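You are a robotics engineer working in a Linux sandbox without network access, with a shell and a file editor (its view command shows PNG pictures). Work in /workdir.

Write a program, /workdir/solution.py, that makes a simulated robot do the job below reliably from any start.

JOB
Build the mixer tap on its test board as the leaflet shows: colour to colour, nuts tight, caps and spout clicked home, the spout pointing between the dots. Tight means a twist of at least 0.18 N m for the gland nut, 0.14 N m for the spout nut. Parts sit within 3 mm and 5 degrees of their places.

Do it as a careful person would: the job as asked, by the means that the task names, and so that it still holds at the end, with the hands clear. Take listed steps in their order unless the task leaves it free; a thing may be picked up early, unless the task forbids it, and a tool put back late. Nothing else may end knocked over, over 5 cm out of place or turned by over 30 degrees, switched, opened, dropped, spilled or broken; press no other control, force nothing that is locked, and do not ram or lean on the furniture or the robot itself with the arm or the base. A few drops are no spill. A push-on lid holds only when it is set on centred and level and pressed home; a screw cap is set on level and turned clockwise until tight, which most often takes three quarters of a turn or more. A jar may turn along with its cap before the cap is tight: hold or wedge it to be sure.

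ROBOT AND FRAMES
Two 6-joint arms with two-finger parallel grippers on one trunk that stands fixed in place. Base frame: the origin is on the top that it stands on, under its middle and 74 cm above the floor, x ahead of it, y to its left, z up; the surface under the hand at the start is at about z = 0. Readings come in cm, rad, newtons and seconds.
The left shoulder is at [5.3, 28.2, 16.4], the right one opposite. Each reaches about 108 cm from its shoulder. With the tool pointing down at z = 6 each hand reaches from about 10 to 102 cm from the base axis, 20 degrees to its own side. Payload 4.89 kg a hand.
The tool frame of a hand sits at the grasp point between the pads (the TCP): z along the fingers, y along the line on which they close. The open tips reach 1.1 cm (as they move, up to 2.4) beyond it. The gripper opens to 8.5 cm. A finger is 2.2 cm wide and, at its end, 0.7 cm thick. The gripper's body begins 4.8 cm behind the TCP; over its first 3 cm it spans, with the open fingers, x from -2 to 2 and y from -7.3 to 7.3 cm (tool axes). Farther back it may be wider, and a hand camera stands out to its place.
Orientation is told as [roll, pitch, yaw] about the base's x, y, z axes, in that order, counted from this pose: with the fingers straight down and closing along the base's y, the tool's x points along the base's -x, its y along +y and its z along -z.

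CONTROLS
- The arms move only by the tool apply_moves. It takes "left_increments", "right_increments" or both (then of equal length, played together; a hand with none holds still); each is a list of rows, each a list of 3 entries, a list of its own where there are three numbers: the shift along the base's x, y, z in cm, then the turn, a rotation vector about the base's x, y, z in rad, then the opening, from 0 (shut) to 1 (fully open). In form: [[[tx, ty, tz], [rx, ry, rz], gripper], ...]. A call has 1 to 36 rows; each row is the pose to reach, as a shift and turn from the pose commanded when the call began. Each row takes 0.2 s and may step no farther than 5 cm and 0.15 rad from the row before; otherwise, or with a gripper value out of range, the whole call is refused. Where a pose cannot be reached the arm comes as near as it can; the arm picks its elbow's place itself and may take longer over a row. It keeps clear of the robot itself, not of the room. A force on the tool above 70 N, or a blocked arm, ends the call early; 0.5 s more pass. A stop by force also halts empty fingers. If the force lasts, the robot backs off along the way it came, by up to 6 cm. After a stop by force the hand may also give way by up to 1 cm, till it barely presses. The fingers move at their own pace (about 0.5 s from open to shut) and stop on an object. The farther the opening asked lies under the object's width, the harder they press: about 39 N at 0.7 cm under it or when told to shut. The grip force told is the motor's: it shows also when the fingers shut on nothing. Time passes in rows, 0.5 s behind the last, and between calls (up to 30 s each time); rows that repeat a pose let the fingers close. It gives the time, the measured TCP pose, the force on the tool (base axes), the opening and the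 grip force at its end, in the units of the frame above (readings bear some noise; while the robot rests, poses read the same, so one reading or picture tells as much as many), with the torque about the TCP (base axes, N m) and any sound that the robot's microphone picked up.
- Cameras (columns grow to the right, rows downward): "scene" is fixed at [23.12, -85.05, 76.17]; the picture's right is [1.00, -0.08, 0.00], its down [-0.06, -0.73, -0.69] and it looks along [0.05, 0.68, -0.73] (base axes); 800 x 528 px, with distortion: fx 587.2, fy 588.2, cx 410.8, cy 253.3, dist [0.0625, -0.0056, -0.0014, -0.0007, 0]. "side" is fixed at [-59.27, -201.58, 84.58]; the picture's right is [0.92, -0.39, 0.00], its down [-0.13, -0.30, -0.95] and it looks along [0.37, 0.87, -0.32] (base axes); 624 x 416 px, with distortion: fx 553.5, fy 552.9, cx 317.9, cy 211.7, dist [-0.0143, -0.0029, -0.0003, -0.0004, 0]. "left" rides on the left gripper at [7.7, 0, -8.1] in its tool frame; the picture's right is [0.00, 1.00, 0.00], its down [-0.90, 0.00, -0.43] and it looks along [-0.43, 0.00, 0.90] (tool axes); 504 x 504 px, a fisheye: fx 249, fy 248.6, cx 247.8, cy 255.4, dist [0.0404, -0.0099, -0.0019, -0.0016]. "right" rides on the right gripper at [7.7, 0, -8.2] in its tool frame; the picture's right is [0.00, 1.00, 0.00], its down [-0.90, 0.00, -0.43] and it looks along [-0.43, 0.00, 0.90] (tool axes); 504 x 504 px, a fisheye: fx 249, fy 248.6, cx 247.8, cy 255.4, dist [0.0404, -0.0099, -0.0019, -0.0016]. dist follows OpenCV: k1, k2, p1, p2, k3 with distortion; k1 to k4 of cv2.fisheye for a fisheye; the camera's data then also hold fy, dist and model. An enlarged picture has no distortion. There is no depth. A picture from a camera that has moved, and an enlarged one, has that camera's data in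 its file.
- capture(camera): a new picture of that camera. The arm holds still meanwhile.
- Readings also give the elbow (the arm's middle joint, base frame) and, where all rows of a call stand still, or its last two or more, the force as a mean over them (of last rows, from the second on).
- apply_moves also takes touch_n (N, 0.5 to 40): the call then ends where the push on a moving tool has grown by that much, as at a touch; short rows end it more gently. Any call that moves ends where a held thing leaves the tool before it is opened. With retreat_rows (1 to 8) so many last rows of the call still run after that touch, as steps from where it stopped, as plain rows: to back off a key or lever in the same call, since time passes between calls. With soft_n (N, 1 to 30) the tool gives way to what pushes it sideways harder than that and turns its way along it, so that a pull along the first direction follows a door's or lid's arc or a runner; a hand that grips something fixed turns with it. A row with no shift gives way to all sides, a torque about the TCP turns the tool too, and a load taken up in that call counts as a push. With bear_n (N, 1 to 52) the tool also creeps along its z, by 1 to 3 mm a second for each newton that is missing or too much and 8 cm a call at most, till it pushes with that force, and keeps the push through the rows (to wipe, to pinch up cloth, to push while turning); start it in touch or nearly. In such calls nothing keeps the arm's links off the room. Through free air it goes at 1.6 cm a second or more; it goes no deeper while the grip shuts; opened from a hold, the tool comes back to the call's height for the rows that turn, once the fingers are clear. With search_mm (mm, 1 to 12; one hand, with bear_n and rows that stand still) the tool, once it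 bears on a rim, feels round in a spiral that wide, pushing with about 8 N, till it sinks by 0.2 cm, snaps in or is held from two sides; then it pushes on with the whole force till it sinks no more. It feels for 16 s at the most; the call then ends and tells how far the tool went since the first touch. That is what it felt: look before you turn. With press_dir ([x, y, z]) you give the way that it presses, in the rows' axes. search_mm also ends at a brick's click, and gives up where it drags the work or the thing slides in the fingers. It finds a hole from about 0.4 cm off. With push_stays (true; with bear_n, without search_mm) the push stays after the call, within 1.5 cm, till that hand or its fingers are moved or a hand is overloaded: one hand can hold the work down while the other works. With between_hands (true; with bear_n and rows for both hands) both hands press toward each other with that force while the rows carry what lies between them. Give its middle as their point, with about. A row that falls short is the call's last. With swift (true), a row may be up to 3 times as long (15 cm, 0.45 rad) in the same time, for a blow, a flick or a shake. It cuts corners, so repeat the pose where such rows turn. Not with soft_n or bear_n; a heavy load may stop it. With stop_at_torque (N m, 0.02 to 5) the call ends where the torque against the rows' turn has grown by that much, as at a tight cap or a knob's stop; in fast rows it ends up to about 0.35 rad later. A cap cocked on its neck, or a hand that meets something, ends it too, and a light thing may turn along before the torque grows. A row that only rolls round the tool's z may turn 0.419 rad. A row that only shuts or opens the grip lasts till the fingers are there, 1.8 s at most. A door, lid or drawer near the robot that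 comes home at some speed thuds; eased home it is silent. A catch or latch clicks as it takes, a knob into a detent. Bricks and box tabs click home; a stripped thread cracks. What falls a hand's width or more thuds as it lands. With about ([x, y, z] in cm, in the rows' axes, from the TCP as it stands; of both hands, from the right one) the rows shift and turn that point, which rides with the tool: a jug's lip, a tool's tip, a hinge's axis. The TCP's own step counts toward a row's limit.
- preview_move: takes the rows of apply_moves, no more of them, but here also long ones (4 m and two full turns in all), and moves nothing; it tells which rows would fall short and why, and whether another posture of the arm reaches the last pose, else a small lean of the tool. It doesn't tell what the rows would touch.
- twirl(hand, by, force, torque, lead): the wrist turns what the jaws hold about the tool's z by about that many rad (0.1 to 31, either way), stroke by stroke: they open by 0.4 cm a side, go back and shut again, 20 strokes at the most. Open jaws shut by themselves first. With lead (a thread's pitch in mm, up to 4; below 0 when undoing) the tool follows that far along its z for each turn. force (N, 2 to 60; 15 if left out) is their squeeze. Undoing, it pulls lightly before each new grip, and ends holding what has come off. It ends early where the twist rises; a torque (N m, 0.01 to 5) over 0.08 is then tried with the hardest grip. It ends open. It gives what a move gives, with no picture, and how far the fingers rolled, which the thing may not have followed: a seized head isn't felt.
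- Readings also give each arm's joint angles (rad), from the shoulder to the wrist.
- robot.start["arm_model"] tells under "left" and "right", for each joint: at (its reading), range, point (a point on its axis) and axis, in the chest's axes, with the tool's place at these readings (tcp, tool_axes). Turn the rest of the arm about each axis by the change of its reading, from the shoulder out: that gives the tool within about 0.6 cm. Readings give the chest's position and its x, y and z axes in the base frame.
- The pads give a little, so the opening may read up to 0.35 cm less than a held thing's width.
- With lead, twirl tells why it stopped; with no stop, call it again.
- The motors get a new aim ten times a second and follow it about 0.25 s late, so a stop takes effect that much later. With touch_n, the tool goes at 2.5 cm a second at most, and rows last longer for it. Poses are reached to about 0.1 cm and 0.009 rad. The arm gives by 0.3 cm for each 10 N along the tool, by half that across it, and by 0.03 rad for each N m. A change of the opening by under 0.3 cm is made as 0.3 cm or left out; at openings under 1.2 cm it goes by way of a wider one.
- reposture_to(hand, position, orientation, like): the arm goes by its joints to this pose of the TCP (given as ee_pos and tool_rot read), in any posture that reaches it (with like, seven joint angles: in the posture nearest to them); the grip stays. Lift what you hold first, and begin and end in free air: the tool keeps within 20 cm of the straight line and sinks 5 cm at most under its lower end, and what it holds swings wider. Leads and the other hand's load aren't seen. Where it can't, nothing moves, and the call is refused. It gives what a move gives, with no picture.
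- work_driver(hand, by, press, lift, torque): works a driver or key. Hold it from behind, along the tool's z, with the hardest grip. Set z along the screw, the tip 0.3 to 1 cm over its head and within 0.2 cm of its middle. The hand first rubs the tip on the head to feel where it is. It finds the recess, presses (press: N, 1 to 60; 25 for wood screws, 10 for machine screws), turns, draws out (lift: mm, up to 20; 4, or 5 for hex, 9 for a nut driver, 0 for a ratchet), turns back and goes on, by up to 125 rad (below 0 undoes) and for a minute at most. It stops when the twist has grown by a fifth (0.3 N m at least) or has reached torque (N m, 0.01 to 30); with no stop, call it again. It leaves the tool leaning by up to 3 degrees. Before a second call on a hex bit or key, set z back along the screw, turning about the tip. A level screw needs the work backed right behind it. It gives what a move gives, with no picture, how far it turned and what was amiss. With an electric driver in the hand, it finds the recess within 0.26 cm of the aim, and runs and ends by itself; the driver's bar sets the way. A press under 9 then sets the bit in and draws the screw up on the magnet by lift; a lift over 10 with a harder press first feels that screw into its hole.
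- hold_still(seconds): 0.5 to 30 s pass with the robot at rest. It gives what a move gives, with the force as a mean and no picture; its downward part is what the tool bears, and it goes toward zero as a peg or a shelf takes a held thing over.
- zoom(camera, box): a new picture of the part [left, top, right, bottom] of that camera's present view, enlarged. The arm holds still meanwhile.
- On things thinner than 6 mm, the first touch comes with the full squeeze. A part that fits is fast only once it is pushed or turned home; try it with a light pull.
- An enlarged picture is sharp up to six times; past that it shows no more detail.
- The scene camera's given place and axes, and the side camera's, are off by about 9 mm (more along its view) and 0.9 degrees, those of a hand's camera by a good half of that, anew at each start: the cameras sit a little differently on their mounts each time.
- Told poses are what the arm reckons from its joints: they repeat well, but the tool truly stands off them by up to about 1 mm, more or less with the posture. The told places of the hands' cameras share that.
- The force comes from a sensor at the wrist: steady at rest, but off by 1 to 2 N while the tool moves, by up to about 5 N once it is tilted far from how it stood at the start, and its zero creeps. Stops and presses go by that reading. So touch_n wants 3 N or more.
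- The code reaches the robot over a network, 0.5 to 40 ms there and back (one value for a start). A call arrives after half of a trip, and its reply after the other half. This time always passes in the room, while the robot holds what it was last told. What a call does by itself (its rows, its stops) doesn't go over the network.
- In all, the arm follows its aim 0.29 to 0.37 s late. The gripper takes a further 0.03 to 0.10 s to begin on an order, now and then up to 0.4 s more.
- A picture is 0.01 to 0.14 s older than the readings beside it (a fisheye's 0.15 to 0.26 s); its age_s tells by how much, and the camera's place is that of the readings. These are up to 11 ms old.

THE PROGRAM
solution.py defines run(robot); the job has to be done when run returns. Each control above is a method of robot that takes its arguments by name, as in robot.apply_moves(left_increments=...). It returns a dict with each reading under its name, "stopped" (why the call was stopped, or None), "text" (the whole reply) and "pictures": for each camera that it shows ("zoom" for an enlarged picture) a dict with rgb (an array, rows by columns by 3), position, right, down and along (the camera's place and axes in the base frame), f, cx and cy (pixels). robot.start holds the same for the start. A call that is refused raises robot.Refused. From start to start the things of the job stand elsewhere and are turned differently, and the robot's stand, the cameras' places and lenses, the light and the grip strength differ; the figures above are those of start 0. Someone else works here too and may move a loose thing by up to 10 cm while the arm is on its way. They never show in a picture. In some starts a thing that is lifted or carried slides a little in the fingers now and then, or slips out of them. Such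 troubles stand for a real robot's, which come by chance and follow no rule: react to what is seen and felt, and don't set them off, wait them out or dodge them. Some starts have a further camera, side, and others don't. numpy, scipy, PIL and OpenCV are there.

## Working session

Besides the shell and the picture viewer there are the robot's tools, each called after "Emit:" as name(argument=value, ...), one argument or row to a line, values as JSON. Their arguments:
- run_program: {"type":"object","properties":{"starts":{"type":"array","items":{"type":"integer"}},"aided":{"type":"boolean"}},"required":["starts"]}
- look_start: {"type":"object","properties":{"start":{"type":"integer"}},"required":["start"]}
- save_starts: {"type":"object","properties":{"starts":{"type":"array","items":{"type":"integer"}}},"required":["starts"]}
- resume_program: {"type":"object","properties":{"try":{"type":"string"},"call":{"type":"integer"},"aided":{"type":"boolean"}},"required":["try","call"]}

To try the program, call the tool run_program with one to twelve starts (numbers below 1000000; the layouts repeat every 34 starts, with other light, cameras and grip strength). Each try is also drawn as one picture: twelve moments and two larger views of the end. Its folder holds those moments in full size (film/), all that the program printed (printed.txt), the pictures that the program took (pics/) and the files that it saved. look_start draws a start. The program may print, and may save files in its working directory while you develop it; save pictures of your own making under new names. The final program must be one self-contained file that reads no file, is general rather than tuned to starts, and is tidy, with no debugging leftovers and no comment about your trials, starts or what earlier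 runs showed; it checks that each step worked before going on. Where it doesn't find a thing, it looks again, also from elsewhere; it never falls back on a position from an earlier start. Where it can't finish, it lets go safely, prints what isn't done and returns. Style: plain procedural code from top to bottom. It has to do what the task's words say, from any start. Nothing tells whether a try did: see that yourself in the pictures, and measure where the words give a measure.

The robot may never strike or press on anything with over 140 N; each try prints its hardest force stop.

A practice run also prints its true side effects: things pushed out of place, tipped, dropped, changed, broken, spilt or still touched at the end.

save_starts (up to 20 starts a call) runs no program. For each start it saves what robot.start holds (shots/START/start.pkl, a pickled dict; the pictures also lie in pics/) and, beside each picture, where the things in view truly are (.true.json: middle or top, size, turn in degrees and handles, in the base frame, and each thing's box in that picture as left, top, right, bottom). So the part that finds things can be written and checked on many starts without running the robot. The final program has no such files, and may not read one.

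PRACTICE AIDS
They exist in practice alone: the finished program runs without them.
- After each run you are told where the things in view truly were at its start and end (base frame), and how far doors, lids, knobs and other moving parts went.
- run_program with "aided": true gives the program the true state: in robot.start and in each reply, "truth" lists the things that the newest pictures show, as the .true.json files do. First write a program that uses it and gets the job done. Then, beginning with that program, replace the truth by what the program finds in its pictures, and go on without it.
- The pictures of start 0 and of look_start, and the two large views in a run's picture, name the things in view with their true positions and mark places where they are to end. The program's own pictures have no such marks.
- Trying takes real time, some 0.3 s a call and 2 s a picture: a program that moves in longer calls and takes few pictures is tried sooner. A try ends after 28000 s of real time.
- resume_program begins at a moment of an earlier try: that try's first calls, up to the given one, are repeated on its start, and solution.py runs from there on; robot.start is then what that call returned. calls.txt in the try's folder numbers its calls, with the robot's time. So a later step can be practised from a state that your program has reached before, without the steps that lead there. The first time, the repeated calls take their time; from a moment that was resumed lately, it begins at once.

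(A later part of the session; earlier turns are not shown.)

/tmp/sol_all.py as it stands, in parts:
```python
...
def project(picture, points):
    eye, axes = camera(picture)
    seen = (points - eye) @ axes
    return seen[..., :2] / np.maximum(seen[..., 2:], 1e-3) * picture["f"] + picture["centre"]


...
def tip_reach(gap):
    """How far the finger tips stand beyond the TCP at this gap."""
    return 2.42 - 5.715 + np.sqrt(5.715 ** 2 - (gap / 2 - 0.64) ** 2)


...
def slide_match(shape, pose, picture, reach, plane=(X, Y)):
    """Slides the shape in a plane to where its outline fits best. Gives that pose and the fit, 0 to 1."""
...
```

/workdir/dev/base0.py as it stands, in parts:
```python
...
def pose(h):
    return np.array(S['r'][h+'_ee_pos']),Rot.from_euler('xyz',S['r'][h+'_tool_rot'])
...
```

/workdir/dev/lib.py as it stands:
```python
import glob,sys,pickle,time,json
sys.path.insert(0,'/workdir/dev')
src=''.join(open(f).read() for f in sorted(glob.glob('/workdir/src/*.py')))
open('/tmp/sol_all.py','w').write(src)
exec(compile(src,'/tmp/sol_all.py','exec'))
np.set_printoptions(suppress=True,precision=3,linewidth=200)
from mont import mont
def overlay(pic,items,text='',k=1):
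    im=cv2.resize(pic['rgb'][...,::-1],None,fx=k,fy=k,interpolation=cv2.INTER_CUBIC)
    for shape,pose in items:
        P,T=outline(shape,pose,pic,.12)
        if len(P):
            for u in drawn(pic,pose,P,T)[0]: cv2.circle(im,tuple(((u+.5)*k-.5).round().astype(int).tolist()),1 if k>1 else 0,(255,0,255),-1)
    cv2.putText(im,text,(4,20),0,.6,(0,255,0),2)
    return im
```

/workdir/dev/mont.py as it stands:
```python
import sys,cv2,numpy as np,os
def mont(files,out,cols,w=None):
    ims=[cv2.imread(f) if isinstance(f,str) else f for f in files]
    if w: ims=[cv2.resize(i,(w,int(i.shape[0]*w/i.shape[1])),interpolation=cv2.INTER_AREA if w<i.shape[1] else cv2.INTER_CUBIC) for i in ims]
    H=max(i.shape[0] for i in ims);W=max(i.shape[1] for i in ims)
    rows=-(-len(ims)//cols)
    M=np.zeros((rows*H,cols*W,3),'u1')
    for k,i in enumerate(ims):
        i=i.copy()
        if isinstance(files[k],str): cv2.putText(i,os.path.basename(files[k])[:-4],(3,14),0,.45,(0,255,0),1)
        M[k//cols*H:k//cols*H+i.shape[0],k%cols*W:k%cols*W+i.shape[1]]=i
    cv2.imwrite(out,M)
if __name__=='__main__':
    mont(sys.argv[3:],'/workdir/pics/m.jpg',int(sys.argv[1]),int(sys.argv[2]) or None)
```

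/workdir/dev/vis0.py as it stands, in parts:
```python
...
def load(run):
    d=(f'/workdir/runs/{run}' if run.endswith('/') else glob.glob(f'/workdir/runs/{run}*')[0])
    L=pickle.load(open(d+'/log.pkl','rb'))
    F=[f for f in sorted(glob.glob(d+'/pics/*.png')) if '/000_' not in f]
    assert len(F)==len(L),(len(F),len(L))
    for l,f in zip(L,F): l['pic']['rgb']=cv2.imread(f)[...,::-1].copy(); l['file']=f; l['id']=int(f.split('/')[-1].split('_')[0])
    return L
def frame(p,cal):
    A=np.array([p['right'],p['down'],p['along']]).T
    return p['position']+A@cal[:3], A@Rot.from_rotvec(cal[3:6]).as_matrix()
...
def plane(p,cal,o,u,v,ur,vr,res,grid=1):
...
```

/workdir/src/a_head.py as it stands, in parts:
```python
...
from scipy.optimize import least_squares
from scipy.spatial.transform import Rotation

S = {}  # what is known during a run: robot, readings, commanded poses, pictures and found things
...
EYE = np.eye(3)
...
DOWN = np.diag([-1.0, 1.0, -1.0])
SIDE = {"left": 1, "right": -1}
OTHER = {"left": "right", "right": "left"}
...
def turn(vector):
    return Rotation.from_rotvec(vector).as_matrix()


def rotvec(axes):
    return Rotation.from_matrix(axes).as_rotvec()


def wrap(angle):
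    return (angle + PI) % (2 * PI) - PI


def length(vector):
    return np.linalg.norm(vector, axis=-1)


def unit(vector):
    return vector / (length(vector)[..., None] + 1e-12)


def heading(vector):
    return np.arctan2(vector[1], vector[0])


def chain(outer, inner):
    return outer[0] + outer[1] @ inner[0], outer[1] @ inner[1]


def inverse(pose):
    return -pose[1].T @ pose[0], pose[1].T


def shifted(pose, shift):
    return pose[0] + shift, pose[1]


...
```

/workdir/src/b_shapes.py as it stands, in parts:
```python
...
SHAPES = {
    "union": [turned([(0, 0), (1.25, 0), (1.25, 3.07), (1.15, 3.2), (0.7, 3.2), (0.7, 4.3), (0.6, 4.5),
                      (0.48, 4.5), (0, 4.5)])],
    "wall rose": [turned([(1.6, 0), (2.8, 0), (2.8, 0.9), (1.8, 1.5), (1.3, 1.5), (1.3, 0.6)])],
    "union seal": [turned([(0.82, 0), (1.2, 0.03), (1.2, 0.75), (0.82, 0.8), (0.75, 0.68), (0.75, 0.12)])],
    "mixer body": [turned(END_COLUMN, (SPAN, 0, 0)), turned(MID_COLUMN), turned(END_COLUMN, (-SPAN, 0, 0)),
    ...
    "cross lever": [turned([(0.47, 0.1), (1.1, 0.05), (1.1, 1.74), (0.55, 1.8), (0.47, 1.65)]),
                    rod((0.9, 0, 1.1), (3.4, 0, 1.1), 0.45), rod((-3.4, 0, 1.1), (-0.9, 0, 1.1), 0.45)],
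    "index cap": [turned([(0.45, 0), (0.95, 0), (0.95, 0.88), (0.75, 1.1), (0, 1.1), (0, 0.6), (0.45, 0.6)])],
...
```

```bash
cd /workdir && sed -i 's/rod((0.9, 0, 1.1), (3.4, 0, 1.1), 0.45), rod((-3.4, 0, 1.1), (-0.9, 0, 1.1), 0.45)/rod((0.9, 0, 1.0), (3.4, 0, 1.0), 0.38), rod((-3.4, 0, 1.0), (-0.9, 0, 1.0), 0.38)/; s/\[(1.6, 0), (2.8, 0), (2.8, 0.9), (1.8, 1.5), (1.3, 1.5), (1.3, 0.6)\]/[(1.55, 0), (2.8, 0), (2.8, 0.9), (1.8, 1.5), (1.3, 1.5), (1.3, 0.2)]/' src/b_shapes.py
cat > src/d_plan.py <<'EOF'
# ---------------------------------------------------------------- arms, obstacles and paths

UPPER_ARM, FOREARM, WRIST_AHEAD, WRIST_INWARD, TOOL_LENGTH = 42.5, 39.2, 10.0, 13.4, 24.2


def shoulder(hand):
    return np.array([6.0, 42.0 * SIDE[hand], 16.4])


def polar(hand, pose):
    """A tool pose as (wrist radius, azimuth of the arm, wrist height, pitch, roll, yaw) in the arm's plane."""
    wrist = pose[0] - TOOL_LENGTH * pose[1][:, 2] - shoulder(hand)
    radius = max(length(wrist[:2]), WRIST_INWARD)
    azimuth = wrap(heading(wrist) + SIDE[hand] * np.arcsin(WRIST_INWARD / radius))
    angles = Rotation.from_matrix(turn(-azimuth * Z) @ pose[1] @ DOWN).as_euler("YXZ")
    return np.r_[radius, azimuth, wrist[2], angles]


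def arm_points(hand, path):
    """For rows of polar coordinates: elbow, forearm end, wrist, TCP, tool axes, inward direction, reachability."""
    radius, azimuth, height, pitch, _, yaw = path.T[:, :, None]
    ahead = np.cos(azimuth) * X + np.sin(azimuth) * Y
    inward = SIDE[hand] * np.cross(ahead, Z)
    out = np.sqrt(radius ** 2 - WRIST_INWARD ** 2)
    wrist = shoulder(hand) + out * ahead + WRIST_INWARD * inward + height * Z
    out, height = out - WRIST_AHEAD * np.cos(pitch), height + WRIST_AHEAD * np.sin(pitch)
    bend = np.arccos(np.clip((out ** 2 + height ** 2 - UPPER_ARM ** 2 - FOREARM ** 2) / (2 * UPPER_ARM * FOREARM), -1, 1))
    lift = np.arctan2(out, height) - np.arctan2(FOREARM * np.sin(bend), UPPER_ARM + FOREARM * np.cos(bend))
    elbow = shoulder(hand) + UPPER_ARM * (np.sin(lift) * ahead + np.cos(lift) * Z)
    axes = turn(azimuth * Z) @ Rotation.from_euler("YXZ", path[:, 3:]).as_matrix() @ DOWN
    within = (bend > 0.3) & (bend < 2.82) & (abs(azimuth) < 2.93) & (abs(yaw) < 3.02) & (radius > 19)
    return elbow, shoulder(hand) + out * ahead + height * Z, wrist, wrist + TOOL_LENGTH * axes[:, :, 2], axes, inward, within


def gripper_balls(gap):
    """Balls (x, y, z, radius) that cover fingers, gripper, camera and wrist, in the tool frame."""
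    side, tip = gap / 2, tip_reach(gap)
    half = [(x, side + 0.35, tip - 0.38, 0.38) for x in (-0.75, 0, 0.75)]
    half += [(x, side + 0.68, tip - back, 0.68) for x in (-0.5, 0.5) for back in (1.2, 2.2, 3.2)]
    half += [(0, side + 1.9, tip - 4.9, 1.5), (0, 3.7 + 0.58 * side, -4.6 - 0.45 * side, 1.7),
             (0, 4.7 + 0.2 * side, -6.3 - 0.56 * side, 1.9), (7.9, 1.0, -9.7, 2.5)]
    middle = [(0, 0, -7.5, 2.7), (-3.8, 0, -9.7, 2.6)] + [(0, 0, z, 4.4) for z in (-11, -15, -19, -23, -26.5)]
    return np.vstack([half, np.array(half) * [1, -1, 1, 1], middle])


def arm_balls(hand, path, gap):
    """Balls that cover the upper arm, the forearm and the hand with its load, for each row of the path."""
    elbow, end, wrist, tcp, axes, inward, _ = arm_points(hand, path)
    root = shoulder(hand) + 0 * elbow

    def link(start, stop, radius, count):
        centres = np.linspace(start, stop, count, axis=1)
        return np.dstack([centres, np.full(centres.shape[:2], radius)])

    upper = np.hstack([link(root + 5 * inward, root + 15 * inward, 6.5, 3),
                       link(root + 13.8 * inward, elbow + 13.8 * inward, 5.2, 10),
                       link(elbow + inward, elbow + 15 * inward, 6.5, 3)])
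    fore = np.hstack([link(elbow + 0.7 * inward, end + 0.7 * inward, 4.7, 10),
                      link(end - 1.5 * inward, end + WRIST_INWARD * inward, 4.7, 4),
                      link(1.2 * (end + WRIST_INWARD * inward) - 0.2 * wrist, wrist, 4.7, 3)])
    local = np.vstack([gripper_balls(gap), S["load"][hand]])
    tool = np.dstack([tcp[:, None] + local[:, :3] @ axes.transpose(0, 2, 1), np.tile(local[:, 3], (len(path), 1))])
    return upper, fore, tool


def solid(centre, half=(0, 0, 0), axes=EYE, rim=0.0, ball=0.0):
    """An obstacle: a box, grown by rim about its z axis (a cylinder) and by ball all round."""
    return np.r_[centre, half, rim, ball, np.ravel(axes)]


def solids_of(shape, pose):
    solids = []
    for piece in shape:
        (_, low), (radius, high) = piece["profile"].min(0), piece["profile"].max(0)
        origin, axes = chain(pose, piece["pose"])
        solids.append(solid(origin + axes[:, 2] * (low + high) / 2, (0, 0, (high - low) / 2), axes, radius))
    return solids


def gaps(balls, solids):
    """The free distance from each ball to the nearest solid."""
    solids = np.array(solids)
    flat = balls.reshape(-1, 4)
    bound = length(solids[:, 3:6]) + solids[:, 6] + solids[:, 7]
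    i, j = np.nonzero(cdist(flat[:, :3], solids[:, :3]) - flat[:, 3:] - bound < 4)
    beyond = np.maximum(abs(np.einsum("nk,nkl->nl", flat[i, :3] - solids[j, :3], solids[j, 8:].reshape(-1, 3, 3)))
                        - solids[j, 3:6], 0)
    apart = np.hypot(np.maximum(length(beyond[:, :2]) - solids[j, 6], 0), beyond[:, 2]) - solids[j, 7] - flat[i, 3]
    nearest = np.full(len(flat), 4.0)
    np.minimum.at(nearest, i, apart)
    return nearest.reshape(balls.shape[:-1])


def obstacles(hand, but=()):
    """Everything this hand has to keep clear of, but for the given things."""
    other = OTHER[hand]
    solids = [solid(shoulder(h) * [1, 1, 0] + z * Z, (0, 0, z), rim=r) for h in SIDE for z, r in ((2.5, 7.8), (11.6, 6.3))]
    solids += [solid((-0.5, 0, 8), (0, 0, 8), rim=6.5), solid((-7, 0, 42), (0, 0, 29), turn(-0.26 * Y), ball=5.0)]
    balls = np.hstack(arm_balls(other, polar(other, S["aim"][other])[None], S["gap"][other]))[0]
    solids += [solid(ball[:3], ball=ball[3] + 1.0) for ball in balls]
    for thing in S["things"]:
        if not any(thing is spared for spared in but) and thing is not S["held"][hand]:
            solids += solids_of(thing["shape"], thing["pose"])
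    return solids + S["fixtures"]


def clearance(hand, path, gap, solids):
    """The least free distance around the arm for each row of the path; below zero where it can't be taken."""
    upper, fore, tool = arm_balls(hand, path, gap)
    free = gaps(np.hstack([upper[:, 2:], fore, tool]), solids).min(1)
    own = (length(tool[:, :, None, :3] - upper[:, None, :, :3]) - tool[:, :, None, 3] - upper[:, None, :, 3]).min((1, 2))
    table = np.where(tool[..., 3] > 1, tool[..., 2] - tool[..., 3], 4)[:, :len(gripper_balls(gap))].min(1)
    return np.where(arm_points(hand, path)[-1][:, 0], np.min([free, own - 0.5, table], 0), -9.0)


def pose_clearance(hand, poses, gap, solids):
    return clearance(hand, np.array([polar(hand, pose) for pose in poses]), gap, solids)


def through(waypoints, step):
    """Rows of polar coordinates through the waypoints, about step cm apart at the hand."""
    rows = []
    for start, stop in zip(waypoints, waypoints[1:]):
        change = abs(stop - start)
        way = length(change[:3] * [1.45, max(start[0], stop[0]) * 1.3, 1]) + TOOL_LENGTH * length(change[3:5])
        spin = abs(stop[1] + stop[5] - start[1] - start[5]) + length(change[3:5]) + change[1] * length(stop[3:5] + start[3:5])
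        count = int(np.ceil(max(way, 32 * spin) / step - 1e-4))
        rows += list(np.linspace(start, stop, count + 1)[1:])
    return np.array(rows or waypoints[-1:])


def route(hand, start, goal, gap, solids):
    """Polar waypoints of a clear way between two poses (up, across, down), or None."""
    first, last = polar(hand, start), polar(hand, goal)
    ends = clearance(hand, np.array([first, last]), gap, solids)
    if ends[1] < 0:
        return None
    for wanted in (1.0, 0.2):
        for radius in (None, 38, 55, 27):
            for rise in (0, 2, 4, 7, 11, 16, 22, 30):
                height = min(max(first[2], last[2]) + rise, 56)
                way = [np.r_[end[:2], height, end[3:]] for end in (first, last)]
                detour = [np.r_[radius, point[1:]] for point in way] if radius else []
                waypoints = [first, way[0], *detour, way[1], last]
                free = clearance(hand, through(waypoints, 2.0), gap, solids)
                needed = np.minimum(ends[0] - 0.1 + 0.2 * np.arange(len(free)), min(wanted, ends[1] - 0.1))
                if (free >= needed).all():
                    return waypoints
    return None


EOF
cat > src/e_move.py <<'EOF'
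# ---------------------------------------------------------------- moving and looking

def act(control, **arguments):
    reply = getattr(S["robot"], control)(**arguments)
    if "left_ee_pos" in reply:
        S["reading"] = reply
    return reply


def told_pose(hand):
    axes = Rotation.from_euler("xyz", S["reading"][hand + "_tool_rot"]).as_matrix() @ DOWN
    return np.array(S["reading"][hand + "_ee_pos"], float), axes


def force(hand):
    return np.array(S["reading"][hand + "_ft_force"], float)


def finger_gap(hand):
    return S["reading"][hand + "_finger_gap"]


def rows_for(hand, poses):
    place, axes = S["aim"][hand]
    opening = float(np.clip(S["jaws"][hand] / 8.5, 0, 1))
    return {hand + "_increments": [[(p - place).tolist(), rotvec(a @ axes.T).tolist(), opening] for p, a in poses]}


def follow(hand, poses, **options):
    """Takes the tool through the poses, one a row. Tells whether it came through unhindered."""
    for first in range(0, len(poses), 20):
        part = poses[first:first + 20]
        reply = act("apply_moves", **rows_for(hand, part + part[-1:] * 2), **options)
        hindered = bool(reply["stopped"]) or any("out of reach" in key for key in reply)
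        S["aim"][hand] = told_pose(hand) if hindered or "bear_n" in options or "soft_n" in options else part[-1]
        if hindered:
            return False
    return True


def straight(hand, goal, step=3.0, **options):
    place, axes = S["aim"][hand]
    shift, spin = goal[0] - place, rotvec(goal[1] @ axes.T)
    count = int(max(length(shift) / step, length(spin) / 0.13)) + 1
    shares = np.arange(1, count + 1) / count
    return follow(hand, [(place + share * shift, turn(share * spin) @ axes) for share in shares], **options)


def rise(hand, height, step=3.0, **options):
    return straight(hand, shifted(S["aim"][hand], height * Z), step, **options)


def set_jaws(hand, gap):
    S["jaws"][hand] = gap
    follow(hand, [S["aim"][hand]] * 2)
    S["gap"][hand] = finger_gap(hand)


def travel(hand, goal):
    """Takes the hand to a pose by a clear way. Tells whether it got there."""
    waypoints = route(hand, S["aim"][hand], goal, S["gap"][hand], obstacles(hand))
    if waypoints is None:
        return False
    poses = list(zip(*arm_points(hand, through(waypoints, 3.6))[3:5]))
    return follow(hand, poses)


def look(hand, point, half):
    """An enlarged picture from the hand's camera that shows half cm around the point."""
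    eye, axes = chain(S["aim"][hand], S["mount"][hand])
    lens = S["robot"].start["pictures"][hand]
    centre = (point - eye) @ axes
    right = unit(np.cross(Y, centre))
    down = unit(np.cross(centre, right))
    rays = unit(centre + half * np.array([right, -right, down, -down]))
    angle = np.arccos(rays[:, 2:])
    angle = angle * (1 + lens["dist"][0] * angle ** 2 + lens["dist"][1] * angle ** 4)
    pixels = unit(rays[:, :2]) * angle * lens["f"] + [lens["cx"], lens["cy"]]
    size = np.clip(np.ptp(pixels, axis=0).max() / 2, 42, 200)
    middle = np.clip(pixels.mean(0), size, len(lens["rgb"]) - size)
    box = np.r_[middle - size, middle + size].round().astype(int).tolist()
    shot = act("zoom", camera=hand, box=box)["pictures"]["zoom"]
    return {"rgb": np.asarray(shot["rgb"]), "f": shot["f"], "centre": np.array([shot["cx"], shot["cy"]]),
            "hand": hand, "tool": S["aim"][hand], "gap": S["gap"][hand]}


def upright(yaw):
    return turn(yaw * Z) @ DOWN


def eye_at(hand, eye, axes):
    """The tool pose with these axes that puts the hand's camera at the given place."""
    return eye - axes @ S["mount"][hand][0], axes


EOF
sed -i 's/^from scipy.spatial.transform import Rotation/from scipy.spatial.distance import cdist\nfrom scipy.spatial.transform import Rotation/' src/a_head.py
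cat > dev/hook.py <<'EOF'

# ======== development hooks (not part of the final program)
import pickle,time,os,base64,zlib
np.set_printoptions(suppress=True,precision=2,linewidth=220)
DEV={'n':0,'pics':[],'t0':time.time()}
def note(*a):
    with open('log.txt','a') as f: print(f"[{DEV['n']}]",*[('%.3f'%x if isinstance(x,float) else x) for x in a],file=f)
_act=act
def act(control,**k):
    DEV['n']+=1
    r=_act(control,**k)
    if control not in('zoom','capture','preview_move'):
        h=k.get('hand') or ('left' if 'left_increments' in k else 'right')
        o={a:b for a,b in k.items() if 'increments' not in a and a!='hand'}
        ex={a:b for a,b in r.items() if not a.startswith(('left_','right_','chest')) and a not in('text','pictures','time_s','truth') and 'joints allow' not in a and b is not None and 'mean' not in a}
        if o or ex or DEV.get('all'): note(' ',h[0],control[:5],o,np.array(r[h+'_ee_pos']),'F',np.array(r[h+'_ft_force']),'T',r[h+'_torque'],'g',r[h+'_finger_gap'],r[h+'_grip_force'],str(ex)[:DEV.get('w',400)] if ex else '')
    return r
_look=look
def look(*a,**k):
    p=_look(*a,**k); p['i']=len(DEV['pics']); p['call']=DEV['n']
    DEV['pics'].append({**{k:v for k,v in p.items() if k!='rgb'},'fits':[],'tag':DEV.get('tag','')})
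    return p
_refine=refine
def refine(shape,pose,pictures,*a,**k):
    r=_refine(shape,pose,pictures,*a,**k)
    for p in pictures:
        if 'i' in p and p['i']<len(DEV['pics']): DEV['pics'][p['i']]['fits'].append((shape,r[0],r[1]))
    return r
def checkpoint(name):
    note('CHECKPOINT',name,'t=%.0f'%S['reading']['time_s'],'real=%.0f'%(time.time()-DEV['t0']))
    DEV.setdefault('cp',{})[name]=(DEV['n'],zlib.compress(pickle.dumps({k:v for k,v in S.items() if k not in('robot','reading','survey')})))
def dump():
    pickle.dump(dict(pics=DEV['pics'],mount=S.get('mount'),cp=DEV.get('cp'),things=S.get('things')),open('log.pkl','wb'))
EOF
cat >> dev/lib.py <<'EOF'
def rundir(run):
    return sorted(glob.glob('/workdir/runs/*'))[-1] if run=='last' else (glob.glob(f'/workdir/runs/{run}') or glob.glob(f'/workdir/runs/{run}*'))[0]
def loadrun(run):
    d=rundir(run); D=pickle.load(open(d+'/log.pkl','rb'))
    F=sorted([f for f in glob.glob(d+'/pics/*_zoom.png')],key=lambda f:int(f.split('/')[-1].split('_')[0]))
    if len(F)!=len(D['pics']): print('pics',len(F),len(D['pics']))
    for p,f in zip(D['pics'],F): p['rgb']=cv2.imread(f)[...,::-1].copy()
    S['mount']=D['mount']
    return D
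EOF
cat > dev/show.py <<'EOF'
# show.py run cols width ids...   (id, a-b, suffix r = raw)
from lib import *
D=loadrun(sys.argv[1]); ims=[]
for a in sys.argv[4:]:
    raw=a.endswith('r'); a=a.rstrip('r'); r=[int(x) for x in a.split('-')]
    for i in range(r[0],min(r[-1]+1,len(D['pics']))):
        p=D['pics'][i]; f=p['fits'][-1:]
        ims.append(overlay(p,[] if raw else [x[:2] for x in f],f"{i} [{p['call']}] {p['tag']} "+(f'{f[0][2]:.2f}' if f else '')))
mont(ims,'/workdir/pics/m.jpg',int(sys.argv[2]),int(sys.argv[3]))
EOF
cat > dev/x1.py <<'EOF'

GRIP={'wall rose':(5.6,.15,1.5),'union seal':(2.4,.15,.8),'mixer body':(3.6,3.0,6.2),'cartridge':(.8,4.7,7.),'gland nut':(3.75,.25,1.4),'spout bush':(2.36,2.0,3.2),'spout ring':(3.14,.15,.8),'spout nut':(3.95,.5,2.),'valve cover':(4.6,.2,2.),'cross lever':(2.2,.3,1.8),'index cap':(1.9,.2,1.1)}
def init(robot):
    S.update(robot=robot,reading=robot.start,aim={},mount={},gap={},jaws={},things=[],fixtures=[],load={h:np.zeros((0,4)) for h in SIDE},held={h:None for h in SIDE},lens={})
    for h in SIDE:
        S['aim'][h]=told_pose(h); q=robot.start['pictures'][h]; S['gap'][h]=S['jaws'][h]=8.5
        A=Rotation.from_matrix(np.array([q['right'],q['down'],q['along']]).T).as_matrix()
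        S['mount'][h]=chain(inverse(S['aim'][h]),(np.array(q['position']),A)); S['lens'][h]={k:q[k] for k in('f','cx','cy','dist')}
def add(kind,x,y,yaw=0,z=0):
    t=dict(kind=kind,shape=SHAPES[kind],pose=(np.array([x,y,z],float),turn(Z*np.radians(yaw)))); S['things'].append(t); return t
def calibrate(h,t):
    top=t['pose'][0]+4.5*Z; az=polar(h,(top,DOWN))[1]; obs=[]
    for yaw,off in [(-2.2,(0,0,14)),(-2.2,(7.8,0,13)),(-.75,(4,5,14)),(-.75,(0,0,26)),(.75,(7.8,0,22)),(.75,(4,-5,14)),(2.2,(0,0,14)),(2.2,(7.8,0,13))]:
        A=upright(az+yaw)
        if not travel(h,eye_at(h,top+A@np.multiply(off,[1,1,-1]),A)): note('skip',yaw,off); continue
        p=look(h,top-Z,3); q,s=slide_match(t['shape'],t['pose'],p,1.2); q,s2=refine(t['shape'],q,[p])
        obs.append((p,project(p,q[0]+3.8*Z)))
    m0=S['mount'][h]
    def res(x):
        S['mount'][h]=chain(m0,(x[:3],turn(x[3:6])))
        return np.r_[np.ravel([project(p,np.r_[x[6:],5.6])-u for p,u in obs]),x[:3]/2,x[3:6]*10]
    s=least_squares(res,np.r_[np.zeros(6),top[:2]],loss='soft_l1'); note('cal',h,s.x.round(4).tolist(),res(s.x))
def stereo(h,shape,pose,A,top,half,shifts=EYE,turns=(),offs=((0,0),(7.77,0)),up=12):
    V=[]
    for o in offs:
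        assert travel(h,eye_at(h,pose[0]+(top+up)*Z+A@np.r_[o,0],A))
        V.append(look(h,pose[0]+(top-.5)*Z,half))
    q,s=slide_match(shape,pose,V[0],1.0)
    if len(V)>1: q,s=slide_match(shape,q,V[1],.8,(Z,.1*A[:,1]))
    q,s2=refine(shape,q,V,shifts,turns); note('stereo',DEV.get('tag'),[v['i'] for v in V],q[0].round(3).tolist(),'tilt',q[1][:2,2].round(3).tolist(),s,s2)
    return q
def inhand(h,t,turns=()):
    w,tip,top=GRIP[t['kind']]; pose=chain(S['aim'][h],t['rel']); A=S['aim'][h][1]
    p=look(h,pose[0]+max(top-1.5,top/2)*Z,w/2+1.5); q,s=slide_match(t['shape'],pose,p,.4,(A[:,0],A[:,1]))
    q,s2=refine(t['shape'],q,[p],(X,Y),turns); q3,s3=_refine(t['shape'],q,[p],EYE,(A[:,1],))
    r=chain(inverse(S['aim'][h]),q); r3=chain(inverse(S['aim'][h]),q3)
    note('inhand',p['i'],r[0].round(3).tolist(),s,s2,'| free',r3[0].round(3).tolist(),r3[1][0,2],s3); t['rel']=r
def pick(h,t,rel=0,squeeze=1.0):
    DEV['tag']=t['kind']; w,tip,top=GRIP[t['kind']]; long=t['kind'] in('mixer body','cross lever')
    A=upright(heading(t['pose'][1][:,0])+rel) if long else upright(polar(h,(t['pose'][0],DOWN))[1]+rel)
    set_jaws(h,w+1.4)
    q=t['pose']=stereo(h,t['shape'],t['pose'],A,top,{'mixer body':10.5,'cross lever':4.2}.get(t['kind'],w/2+1.2),turns=(Z,) if long else ())
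    if long: A=upright(heading(t['pose'][1][:,0])+rel)
    g=(np.r_[q[0][:2],tip+tip_reach(w)],A)
    straight(h,shifted(g,Z*(top-tip+.5))); straight(h,g,.4,touch_n=6)
    DEV['all']=1; set_jaws(h,max(w-squeeze,0)); t['rel']=chain(inverse(S['aim'][h]),(q[0]*[1,1,0],q[1])); S['held'][h]=t
    inhand(h,t,(Z,) if long else ()); rise(h,3,1); DEV['all']=0
    S['load'][h]=np.array([[x,0,t['rel'][0][2]-w/2,w/2+.3] for x in((-7.5,-4,0,4,7.5) if t['kind']=='mixer body' else (0,))])
def place(h,t,xy,entry,seat,A,touch=6):
    assert travel(h,(np.r_[xy,entry+1.5]-A@t['rel'][0],A)); inhand(h,t)
    straight(h,(np.r_[xy,entry+.3]-A@t['rel'][0],A)); DEV['all']=1
    for z in np.arange(entry-.4,seat-1.6,-.7):
        if not straight(h,(np.r_[xy,z]-A@t['rel'][0],A),.1,touch_n=touch): break
    t['pose']=chain(told_pose(h),t['rel']); note('foot at',t['pose'][0])
def release(h,t,up=3):
    w,tip,top=GRIP[t['kind']]
    set_jaws(h,w+1.); DEV['all']=0; rise(h,up,1); S['held'][h]=None; S['load'][h]=np.zeros((0,4))
    t['pose']=stereo(h,t['shape'],t['pose'],S['aim'][h][1],top,{'mixer body':10.5,'cross lever':4.2}.get(t['kind'],w/2+1.2),turns=EYE if t['kind'] in('mixer body','cross lever') else (X,Y),up=11+up,offs=((0,0),(6,0)))
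def main(robot):
    init(robot); h='right'
    U=[add('union',31.5,y,0,1.8) for y in(7.5,-7.5)]
    S['fixtures']=[solid((31,0,.9),(5.5,12.5,.9)),solid((41,44.5,10),(7,1.5,10.3)),solid((64,0,13.5),(.5,22,15.3),turn(.48*Y))]
    for a in [('wall rose',17.7,-.1),('wall rose',19.1,-14.7),('union seal',27.1,-19),('union seal',14.7,-34.5),('mixer body',12,17.5,-33),('cartridge',36.6,-35.4),('cartridge',20.5,-36.6),('gland nut',34.9,14.5),('gland nut',39.6,32.3),('spout bush',40.4,-.1),('spout ring',37,-51.5),('spout nut',41.3,-5.9),('valve cover',49.2,7.5),('valve cover',53.6,35.4),('cross lever',44.2,-16.9,-37),('cross lever',49.6,-30.8,83),('index cap',47.6,26.2)]: add(*a)
    T=S['things']
    for k in SIDE: rise(k,38-S['aim'][k][0][2])
    park('left'); set_jaws(h,4); calibrate(h,U[0]); checkpoint('cal')
    A=upright(0)
    for t,u in zip(T[2:5],U+U):
        pick(h,t,squeeze=.3 if t is T[4] else 1)
        q=stereo(h,u['shape'],u['pose'],A,4.5,2.5,(X,Y),offs=((0,0),))
        place(h,t,q[0][:2],6.3,5 if t is T[4] else 1.8,A); release(h,t,2 if t is T[4] else 5); checkpoint(t['kind'])
def park(h):
    p=arm_points(h,np.array([[44,2.4*SIDE[h],44,0,0,0]])); assert travel(h,(p[3][0],p[4][0]))
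def run(robot):
    try: main(robot)
    finally: dump()
EOF
sed -i 's/lens = S\["robot"\].start\["pictures"\]\[hand\]/lens = S["lens"][hand]/; s/len(lens\["rgb"\]) - size/504 - size/' src/e_move.py
cat src/*.py dev/hook.py dev/x1.py > solution.py; python -c "import solution"
```

```text
(no output)
```

Emit:
run_program(
  starts=[0],
)

```text
start 0: the program ran to its end; ended at 181 s after 106 calls; force stops 0; side effects: none; picture: runs/011_start0/film.png
truly, at the start (base frame, cm): mixer body middle [12.0, 17.5, 3.1], turned -33.0 degrees; wall rose middle [17.7, -0.1, 0.8], turned -94.0 degrees; union seal middle [14.7, -34.5, 0.4], turned 27.0 degrees; red cartridge middle [36.6, -35.4, 3.5], turned -131.0 degrees; valve cover middle [53.6, 35.4, 1.0], turned 21.0 degrees; cross lever middle [44.2, -16.9, 0.9], turned -37.0 degrees; wall rose middle [19.1, -14.7, 0.8], turned -113.0 degrees; union seal middle [27.1, -19.0, 0.4], turned 171.0 degrees; blue cartridge middle [20.5, -36.6, 3.5], turned 2.0 degrees; valve cover middle [49.2, 7.5, 1.0], turned -40.0 degrees; cross lever middle [49.6, -30.8, 0.9], turned 83.0 degrees; spout bush middle [40.4, -0.1, 1.6], turned -106.0 degrees; spout ring middle [37.0, -51.5, 0.4], turned 130.0 degrees; gland nut middle [34.9, 14.5, 0.7], turned -84.0 degrees; red index cap middle [47.6, 26.2, 0.6], turned 12.0 degrees; gland nut middle [39.6, 32.3, 0.7], turned 68.0 degrees
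truly, at the end (base frame, cm): mixer body middle [12.0, 17.5, 3.1], turned -33.0 degrees; wall rose middle [31.5, 7.6, 2.6], turned -150.0 degrees; union seal middle [14.7, -34.5, 0.4], turned 27.0 degrees; red cartridge middle [36.6, -35.4, 3.5], turned -131.0 degrees; valve cover middle [53.6, 35.4, 1.0], turned 21.0 degrees; cross lever middle [44.2, -16.9, 0.9], turned -37.0 degrees; wall rose middle [31.6, -7.5, 2.6], turned -151.0 degrees; union seal middle [17.8, -16.0, 0.4], turned 153.0 degrees; blue cartridge middle [20.5, -36.6, 3.5], turned 2.0 degrees; valve cover middle [49.2, 7.5, 1.0], turned -40.0 degrees; cross lever middle [49.6, -30.8, 0.9], turned 83.0 degrees; spout bush middle [40.4, -0.1, 1.6], turned -106.0 degrees; spout ring middle [37.0, -51.5, 0.4], turned 130.0 degrees; gland nut middle [34.9, 14.5, 0.7], turned -84.0 degrees; red index cap middle [47.6, 26.2, 0.6], turned 12.0 degrees; gland nut middle [39.6, 32.3, 0.7], turned 68.0 degrees
```

```bash
cd /workdir && cut -c1-260 runs/011_start0/log.txt; python dev/show.py last 7 200 0 1 8-28
```

```text
[23] cal right [-0.0532, -0.13, 0.0245, -0.0051, 0.0007, -0.0031, 31.5218, 7.5578] [ 0.04 -0.52  0.41  0.15 -0.75 -0.54 -0.15 -0.28  0.54  0.37 -1.67  0.87 -0.08  0.31  1.09 -0.27 -0.03 -0.07  0.01 -0.05  0.01 -0.03]
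[23] CHECKPOINT cal t=46 real=28
[29] stereo wall rose [8, 9] [17.758, -0.047, -0.051] tilt [0.0, 0.0] 0.843 0.398
[31]   r apply {'touch_n': 6} [17.73 -0.13  2.13] F [ 0.3 -0.3  0.1] T [0.07, 0.06, 0.0] g 6.960 0.000 
[32]   r apply {} [17.73 -0.13  2.15] F [ 0.4 -0.5  1. ] T [0.09, 0.07, 0.01] g 5.590 35.100 
[33] inhand 10 [-0.016, -0.054, 2.146] 0.720 0.457 | free [-0.059, -0.05, 2.217] -0.001 0.662
[34]   r apply {} [17.73 -0.07  5.13] F [ 0.3  0.1 -0.1] T [-0.02, 0.07, 0.01] g 5.590 34.900 
[36] stereo wall rose [11] [31.5, 7.536, 1.8] tilt [0.0, 0.0] 0.670 0.458
[38] inhand 12 [-0.014, -0.053, 2.146] 0.661 0.403 | free [-0.058, -0.049, 2.217] -0.001 0.566
[40]   r apply {'touch_n': 6} [31.48  7.58  8.04] F [-0.1 -0.1  0.1] T [0.03, 0.01, 0.0] g 5.590 35.300 
[41]   r apply {'touch_n': 6} [31.49  7.57  7.36] F [ 0.6 -0.2  0.2] T [0.02, 0.11, -0.01] g 5.590 34.700 
[42]   r apply {'touch_n': 6} [31.45  7.57  6.67] F [ 0.5 -0.1  0.6] T [0.02, 0.1, 0.01] g 5.590 35.500 
[43]   r apply {'touch_n': 6} [31.46  7.58  5.96] F [ 0.2 -0.4  0.2] T [0.06, 0.06, 0.02] g 5.590 35.100 
[44]   r apply {'touch_n': 6} [31.47  7.59  5.28] F [ 0.3 -0.3  0.3] T [0.04, 0.07, 0.0] g 5.590 35.100 
[45]   r apply {'touch_n': 6} [31.46  7.58  4.55] F [ 0.2 -0.5  0.6] T [0.08, 0.06, 0.01] g 5.590 35.000 
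[46]   r apply {'touch_n': 6} [31.45  7.56  3.94] F [ 0.  -0.3  2.5] T [0.02, 0.06, 0.03] g 5.590 35.000 
[47]   r apply {'touch_n': 6} [31.45  7.56  3.94] F [ 0.1 -0.2  1.2] T [0.04, 0.01, 0.03] g 5.590 35.600 {'stopped': "stopped in row 4 (right hand): the force on the tool changed by as much as was asked; the commanded pose now lies on the row's line, as far al
[47] foot at [31.46  7.51  1.79]
[48]   r apply {} [31.45  7.56  3.94] F [ 0.1 -0.2  0.9] T [0.06, 0.04, 0.02] g 6.600 0.100 
[53] stereo wall rose [13, 14] [31.451, 7.568, 1.732] tilt [0.006, -0.012] 0.532 0.320
[53] CHECKPOINT wall rose t=98 real=66
[58] stereo wall rose [15, 16] [19.155, -14.77, -0.104] tilt [0.0, 0.0] 0.828 0.430
[60]   r apply {'touch_n': 6} [ 19.18 -14.78   2.17] F [ 0.1 -0.4  0.8] T [0.05, 0.01, 0.0] g 7.010 0.100 
[61]   r apply {} [ 19.19 -14.78   2.18] F [-1.4 -1.6  7.1] T [0.01, 0.05, -0.02] g 5.590 34.600 
[62] inhand 17 [0.062, -0.053, 2.146] 0.706 0.414 | free [0.022, -0.049, 2.234] -0.004 0.699
[63]   r apply {} [ 19.16 -14.8    5.16] F [ 0.3 -0.3 -0.1] T [0.03, 0.08, -0.02] g 5.590 35.300 
[65] stereo wall rose [18] [31.468, -7.523, 1.8] tilt [0.0, 0.0] 0.612 0.408
[67] inhand 19 [0.062, -0.053, 2.146] 0.611 0.358 | free [0.016, -0.049, 2.239] -0.002 0.557
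[69]   r apply {'touch_n': 6} [31.61 -7.46  8.11] F [ 0.3 -0.5  0.4] T [0.08, 0.08, 0.01] g 5.590 34.900 
[70]   r apply {'touch_n': 6} [31.58 -7.46  7.37] F [ 0.2 -0.5  0.3] T [0.07, 0.05, 0.02] g 5.590 35.200 
[71]   r apply {'touch_n': 6} [31.59 -7.47  6.67] F [-0.1 -0.2  0. ] T [0.02, 0.01, 0.01] g 5.590 34.900 
[72]   r apply {'touch_n': 6} [31.58 -7.48  5.94] F [ 0.1 -0.6  0.2] T [0.06, 0.02, 0.0] g 5.590 35.200 
[73]   r apply {'touch_n': 6} [31.59 -7.48  5.26] F [0.  0.  0.3] T [-0.01, 0.0, 0.03] g 5.590 34.500 
[74]   r apply {'touch_n': 6} [31.55 -7.5   4.61] F [ 0.1 -0.7  0.3] T [0.1, 0.04, 0.01] g 5.590 34.600 
[75]   r apply {'touch_n': 6} [31.56 -7.5   3.96] F [-0.6 -1.3  3.3] T [0.14, 0.03, 0.05] g 5.590 34.800 
[76]   r apply {'touch_n': 6} [31.57 -7.49  3.96] F [ 0.  -0.6  1.7] T [0.06, 0.06, 0.04] g 5.590 34.800 {'stopped': "stopped in row 4 (right hand): the force on the tool changed by as much as was asked; the commanded pose now lies on the row's line, as far al
[76] foot at [31.52 -7.54  1.81]
[77]   r apply {} [31.57 -7.49  3.95] F [ 0.  -0.5  0.9] T [0.06, 0.03, 0.03] g 6.600 0.200 
[82] stereo wall rose [20, 21] [31.576, -7.463, 1.673] tilt [-0.012, -0.049] 0.516 0.257
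[82] CHECKPOINT wall rose t=146 real=102
[87] stereo union seal [22, 23] [27.093, -19.04, -0.074] tilt [0.0, 0.0] 0.017 0.006
[89]   r apply {'touch_n': 6} [ 27.03 -19.06   2.56] F [-0.3 -0.6  0.9] T [0.09, -0.01, 0.01] g 3.790 0.100 
[90]   r apply {} [ 27.08 -19.07   2.53] F [ 0.  -0.8  0.5] T [0.12, 0.01, 0.01] g 2.090 0.000 
[91] inhand 24 [-0.168, 0.18, 2.542] 0.033 0.016 | free [0.008, 0.156, 2.327] 0.023 0.021
[92]   r apply {} [ 27.08 -19.06   5.55] F [-0.1 -0.6 -0.3] T [0.08, 0.0, -0.02] g 2.090 0.100 
[94] stereo union seal [25] [31.573, 7.494, 1.8] tilt [0.0, 0.0] 0.606 0.380
[96] inhand 26 [0.188, -0.205, 2.542] 0.089 0.059 | free [0.244, -0.207, 2.527] -0.052 0.076
[98]   r apply {'touch_n': 6} [31.78  7.71  8.42] F [-0.1 -0.6  0.5] T [0.08, 0.02, 0.03] g 2.090 0.000 
[99]   r apply {'touch_n': 6} [31.78  7.76  7.74] F [ 0.3 -0.5  0.1] T [0.06, 0.07, 0.01] g 2.090 0.100 
[100]   r apply {'touch_n': 6} [31.78  7.75  7.4 ] F [ 0.4 -0.4  1.2] T [0.06, 0.02, 0.0] g 2.090 0.000 {'stopped': "stopped in row 9 (right hand): the force on the tool changed by as much as was asked; the commanded pose now lies on the row's line, as far alo
[100] foot at [31.59  7.53  4.86]
[101]   r apply {} [31.78  7.76  7.4 ] F [ 0.  -0.2  0.5] T [0.02, 0.02, 0.0] g 3.410 0.100 
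[106] stereo union seal [27, 28] [31.546, 7.444, 4.546] tilt [-0.05, 0.041] 0.226 0.097
[106] CHECKPOINT union seal t=181 real=123
```

View /workdir/pics/m.jpg

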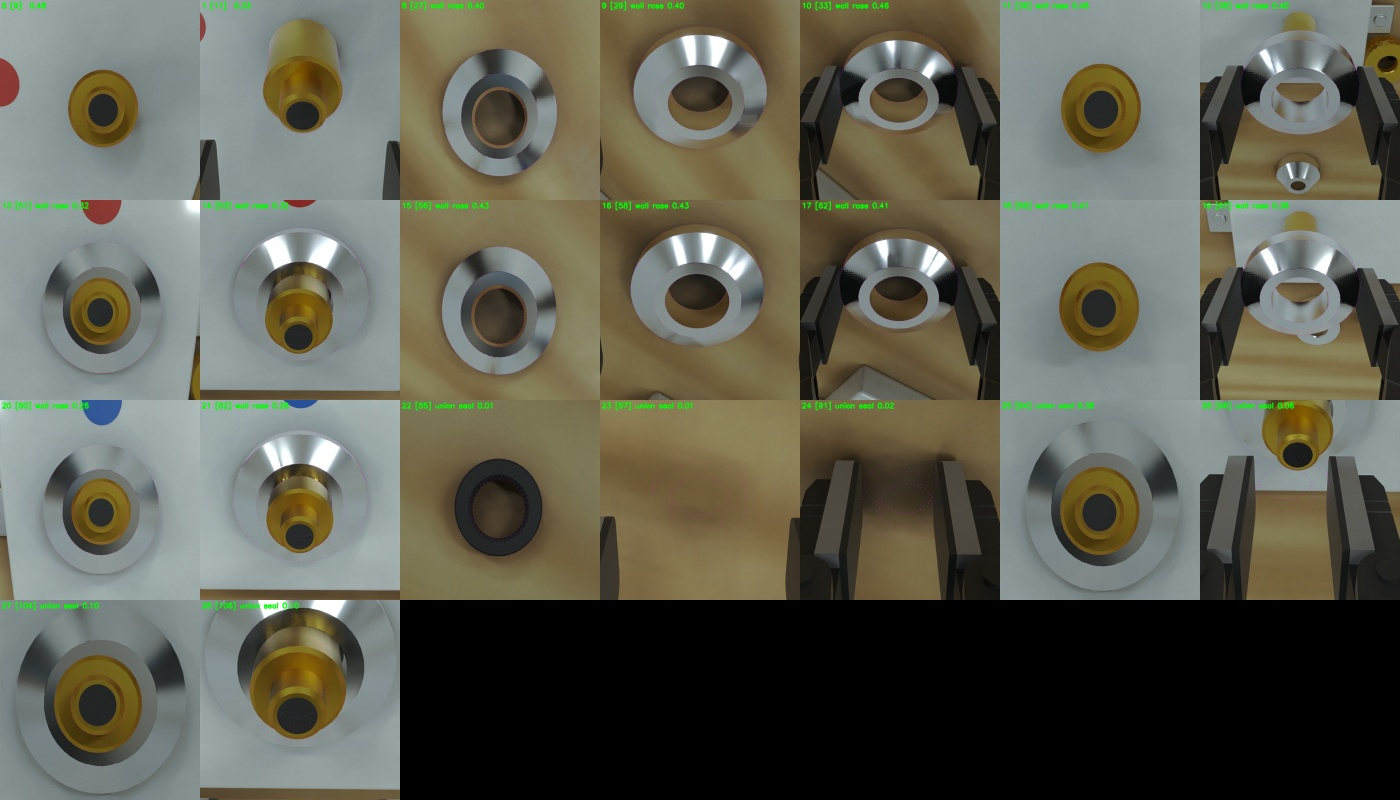

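```bash
cd /workdir && grep -m1 stopped runs/011_start0/log.txt | cut -c100-; sed -n '1,3p;81,84p' runs/011_start0/calls.txt | cut -c1-150
python - <<'EOF'
s=open('dev/x1.py').read()
s=s.replace("    q,s2=refine(shape,q,V,shifts,turns); note(","    q,s2=refine(shape,q,V,shifts,turns); DEV['s']=s; note(")
s=s.replace("""    if long: A=upright(heading(t['pose'][1][:,0])+rel)
""","""    if DEV['s']<.3:
        travel(h,eye_at(h,q[0]+Z*35,A)); p=look(h,q[0],15)
        t['pose']=max((slide_match(t['shape'],(q[0]*[1,1,0]+[dx,dy,0],q[1]),p,2.2) for dx in range(-8,9,4) for dy in range(-8,9,4)),key=lambda r:r[1])[0]; note('moved',t['pose'][0])
        return pick(h,t,rel,squeeze)
    if long: A=upright(heading(t['pose'][1][:,0])+rel)
""")
s=s[:s.index("    A=upright(0)\n")]+s[s.index("def park"):s.index("def run")]
s=s.replace("for z in np.arange(entry-.4,seat-1.6,-.7):","for z in (seat+.4,seat-1.6):")
open('dev/x1.py','w').write(s)
h=open('dev/hook.py').read()
h=h.replace("        if o or ex or","        if 'stopped' in ex: ex['stopped']=ex['stopped'].split(': ',1)[-1].replace('the force on the tool changed by as much as was asked','touch').split('; the commanded')[0]\n        if o or ex or")
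h+='''def restore(robot):
    S.update(pickle.loads(zlib.decompress(base64.b64decode(STATE[1]))),robot=robot,reading=robot.start); DEV['n']=STATE[0]
    if 'left_ee_pos' not in robot.start: act('hold_still',seconds=.5)
'''
open('dev/hook.py','w').write(h)
EOF
cat > dev/mk.py <<'EOF'
# mk.py [run checkpoint] files...
import sys,glob,pickle,base64
a=sys.argv[1:]; state=''
if a and not a[0].endswith('.py'):
    d=(glob.glob(f'/workdir/runs/{a[0]}') or glob.glob(f'/workdir/runs/{a[0]}*'))[0]; n,b=pickle.load(open(d+'/log.pkl','rb'))['cp'][a[1]]
    state=f'STATE=({n},{base64.b64encode(b)!r})\n'; print('resume',d.split('/')[-1],n); a=a[2:]
s=''.join(open(f).read() for f in sorted(glob.glob('/workdir/src/*.py'))).rstrip()+'\n'
if a: s+=open('/workdir/dev/hook.py').read()+state+''.join(open('/workdir/dev/'+f).read() for f in a)
compile(s,'s','exec'); open('/workdir/solution.py','w').write(s)
EOF
cat > dev/x2.py <<'EOF'
def go(robot):
    restore(robot); h='right'; T=S['things']; U=T[:2]; A=upright(0)
    for t,u,sq in zip(T[4:6],U,(.3,1.)):
        pick(h,t,squeeze=sq) if t is T[4] else None
        if t is T[5]: break
        q=stereo(h,u['shape'],u['pose'],A,4.5,2.5,(X,Y),offs=((0,0),))
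        place(h,t,q[0][:2],6.3,5,A); release(h,t,2); checkpoint('seal1')
    park('right'); h='left'; set_jaws(h,4); calibrate(h,U[1]); checkpoint('call')
    t=T[5]; u=U[1]
    c=pose_clearance(h,[(t['pose'][0]+2.6*Z,upright(a)) for a in np.arange(24)*PI/12],3.8,obstacles(h,[t])); note(c)
def run(robot):
    try: go(robot)
    finally: dump()
EOF
python dev/mk.py 011 'wall rose' x1.py x2.py
```

```text
5.600 {'stopped': "stopped in row 4 (right hand): the force on the tool changed by as much as was asked; the commanded pose now lies on the row's line, as far along as the tool got", 'stopped in row 4 (right hand)': "the force on the tool changed by as much as was asked; the commanded pose now lies on the row's line, as far along as the tool got"}
1 1.9 s apply_moves
2 3.2 s apply_moves
3 8.3 s apply_moves
81 146.1 s apply_moves
82 146.1 s zoom
83 147.9 s apply_moves
84 150.2 s apply_moves
resume 011_start0 82
```

Emit:
resume_program(
  try="011_start0",
  call=82,
)

```text
start 0: the program ran to its end; ended at 249 s after 53 calls; force stops 0; side effects: none; picture: runs/012_start0/film.png
truly, at the start (base frame, cm): mixer body middle [12.0, 17.5, 3.1], turned -33.0 degrees; wall rose middle [17.7, -0.1, 0.8], turned -94.0 degrees; union seal middle [14.7, -34.5, 0.4], turned 27.0 degrees; red cartridge middle [36.6, -35.4, 3.5], turned -131.0 degrees; valve cover middle [53.6, 35.4, 1.0], turned 21.0 degrees; cross lever middle [44.2, -16.9, 0.9], turned -37.0 degrees; wall rose middle [19.1, -14.7, 0.8], turned -113.0 degrees; union seal middle [27.1, -19.0, 0.4], turned 171.0 degrees; blue cartridge middle [20.5, -36.6, 3.5], turned 2.0 degrees; valve cover middle [49.2, 7.5, 1.0], turned -40.0 degrees; cross lever middle [49.6, -30.8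, 0.9], turned 83.0 degrees; spout bush middle [40.4, -0.1, 1.6], turned -106.0 degrees; spout ring middle [37.0, -51.5, 0.4], turned 130.0 degrees; gland nut middle [34.9, 14.5, 0.7], turned -84.0 degrees; red index cap middle [47.6, 26.2, 0.6], turned 12.0 degrees; gland nut middle [39.6, 32.3, 0.7], turned 68.0 degrees
truly, at the end (base frame, cm): mixer body middle [12.0, 17.5, 3.1], turned -33.0 degrees; wall rose middle [31.5, 7.6, 2.6], turned -150.0 degrees; red cartridge middle [36.6, -35.4, 3.5], turned -131.0 degrees; valve cover middle [53.6, 35.4, 1.0], turned 21.0 degrees; cross lever middle [44.2, -16.9, 0.9], turned -37.0 degrees; wall rose middle [31.6, -7.5, 2.6], turned -151.0 degrees; union seal middle [31.5, 7.6, 6.5], turned 113.0 degrees; blue cartridge middle [20.5, -36.6, 3.5], turned 2.0 degrees; valve cover middle [49.2, 7.5, 1.0], turned -40.0 degrees; cross lever middle [49.6, -30.8, 0.9], turned 83.0 degrees; spout bush middle [40.4, -0.1, 1.6], turned -106.0 degrees; spout ring middle [37.0, -51.5, 0.4], turned 130.0 degrees; gland nut middle [34.9, 14.5, 0.7], turned -84.0 degrees; red index cap middle [47.6, 26.2, 0.6], turned 12.0 degrees; gland nut middle [39.6, 32.3, 0.7], turned 68.0 degrees; blue index cap middle [31.0, 25.2, 0.6], turned -90.0 degrees
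```

```bash
cd /workdir && cut -c1-230 runs/012_start0/log.txt; python dev/show.py last 5 260 5-9
```

```text
[87] stereo union seal [0, 1] [27.022, -19.002, 0.399] tilt [0.0, 0.0] 0.016 0.007
[89] moved [ 17.85 -15.88   0.  ]
[94] stereo union seal [3, 4] [17.885, -15.985, -0.099] tilt [0.0, 0.0] 0.583 0.349
[96]   r apply {'touch_n': 6} [ 17.86 -15.98   2.54] F [ 0.3 -0.2  0.6] T [0.03, 0.05, 0.02] g 3.790 0.000 
[97]   r apply {} [ 17.86 -15.98   2.54] F [ 0.4 -0.4  0.7] T [0.04, 0.07, 0.02] g 2.160 2.500 
[98] inhand 5 [0.021, -0.131, 2.542] 0.321 0.158 | free [0.071, -0.144, 2.468] 0.011 0.176
[99]   r apply {} [ 17.84 -16.     5.52] F [ 0.1 -0.5  0. ] T [0.09, 0.03, -0.02] g 2.160 2.500 
[101] stereo union seal [6] [31.544, 7.458, 1.8] tilt [0.0, 0.0] 0.605 0.372
[103] inhand 7 [0.021, -0.127, 2.542] 0.369 0.202 | free [0.044, -0.135, 2.507] 0.010 0.208
[105]   r apply {'touch_n': 6} [31.59  7.59  8.31] F [ 0.5 -0.7  0.4] T [0.13, 0.04, 0.01] g 2.350 8.100 {'stopped': 'touch', 'stopped in row 12 (right hand)': "the force on the tool changed by as much as was asked; the commanded 
[105] foot at [31.56  7.46  5.77]
[106]   r apply {} [31.59  7.59  8.31] F [ 0.2 -0.9  0.7] T [0.15, 0.05, -0.01] g 3.410 0.200 
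[111] stereo union seal [8, 9] [31.522, 7.53, 6.087] tilt [0.036, 0.043] 0.665 0.400
[111] CHECKPOINT seal1 t=187 real=120
[135] cal left [0.2129, 0.0961, -0.2994, 0.0096, -0.0, -0.0026, 31.5179, -7.4907] [-4.7  -1.19  0.52  5.3   0.01 -0.48  0.7  -0.67 -0.64  0.97 -0.77  0.45  0.3   0.68  1.1  -3.54  0.11  0.05 -0.15  0.1  -0.   -0.03]
[135] CHECKPOINT call t=249 real=155
[135] [-2.25 -2.5  -2.5  -3.6  -3.95 -3.94 -3.2  -9.   -1.64 -1.77 -1.3  -0.66 -0.27 -0.67 -1.11 -1.2  -0.9  -0.59 -0.32 -1.02 -1.64 -1.77 -1.3  -0.66]
pics 19 18
```

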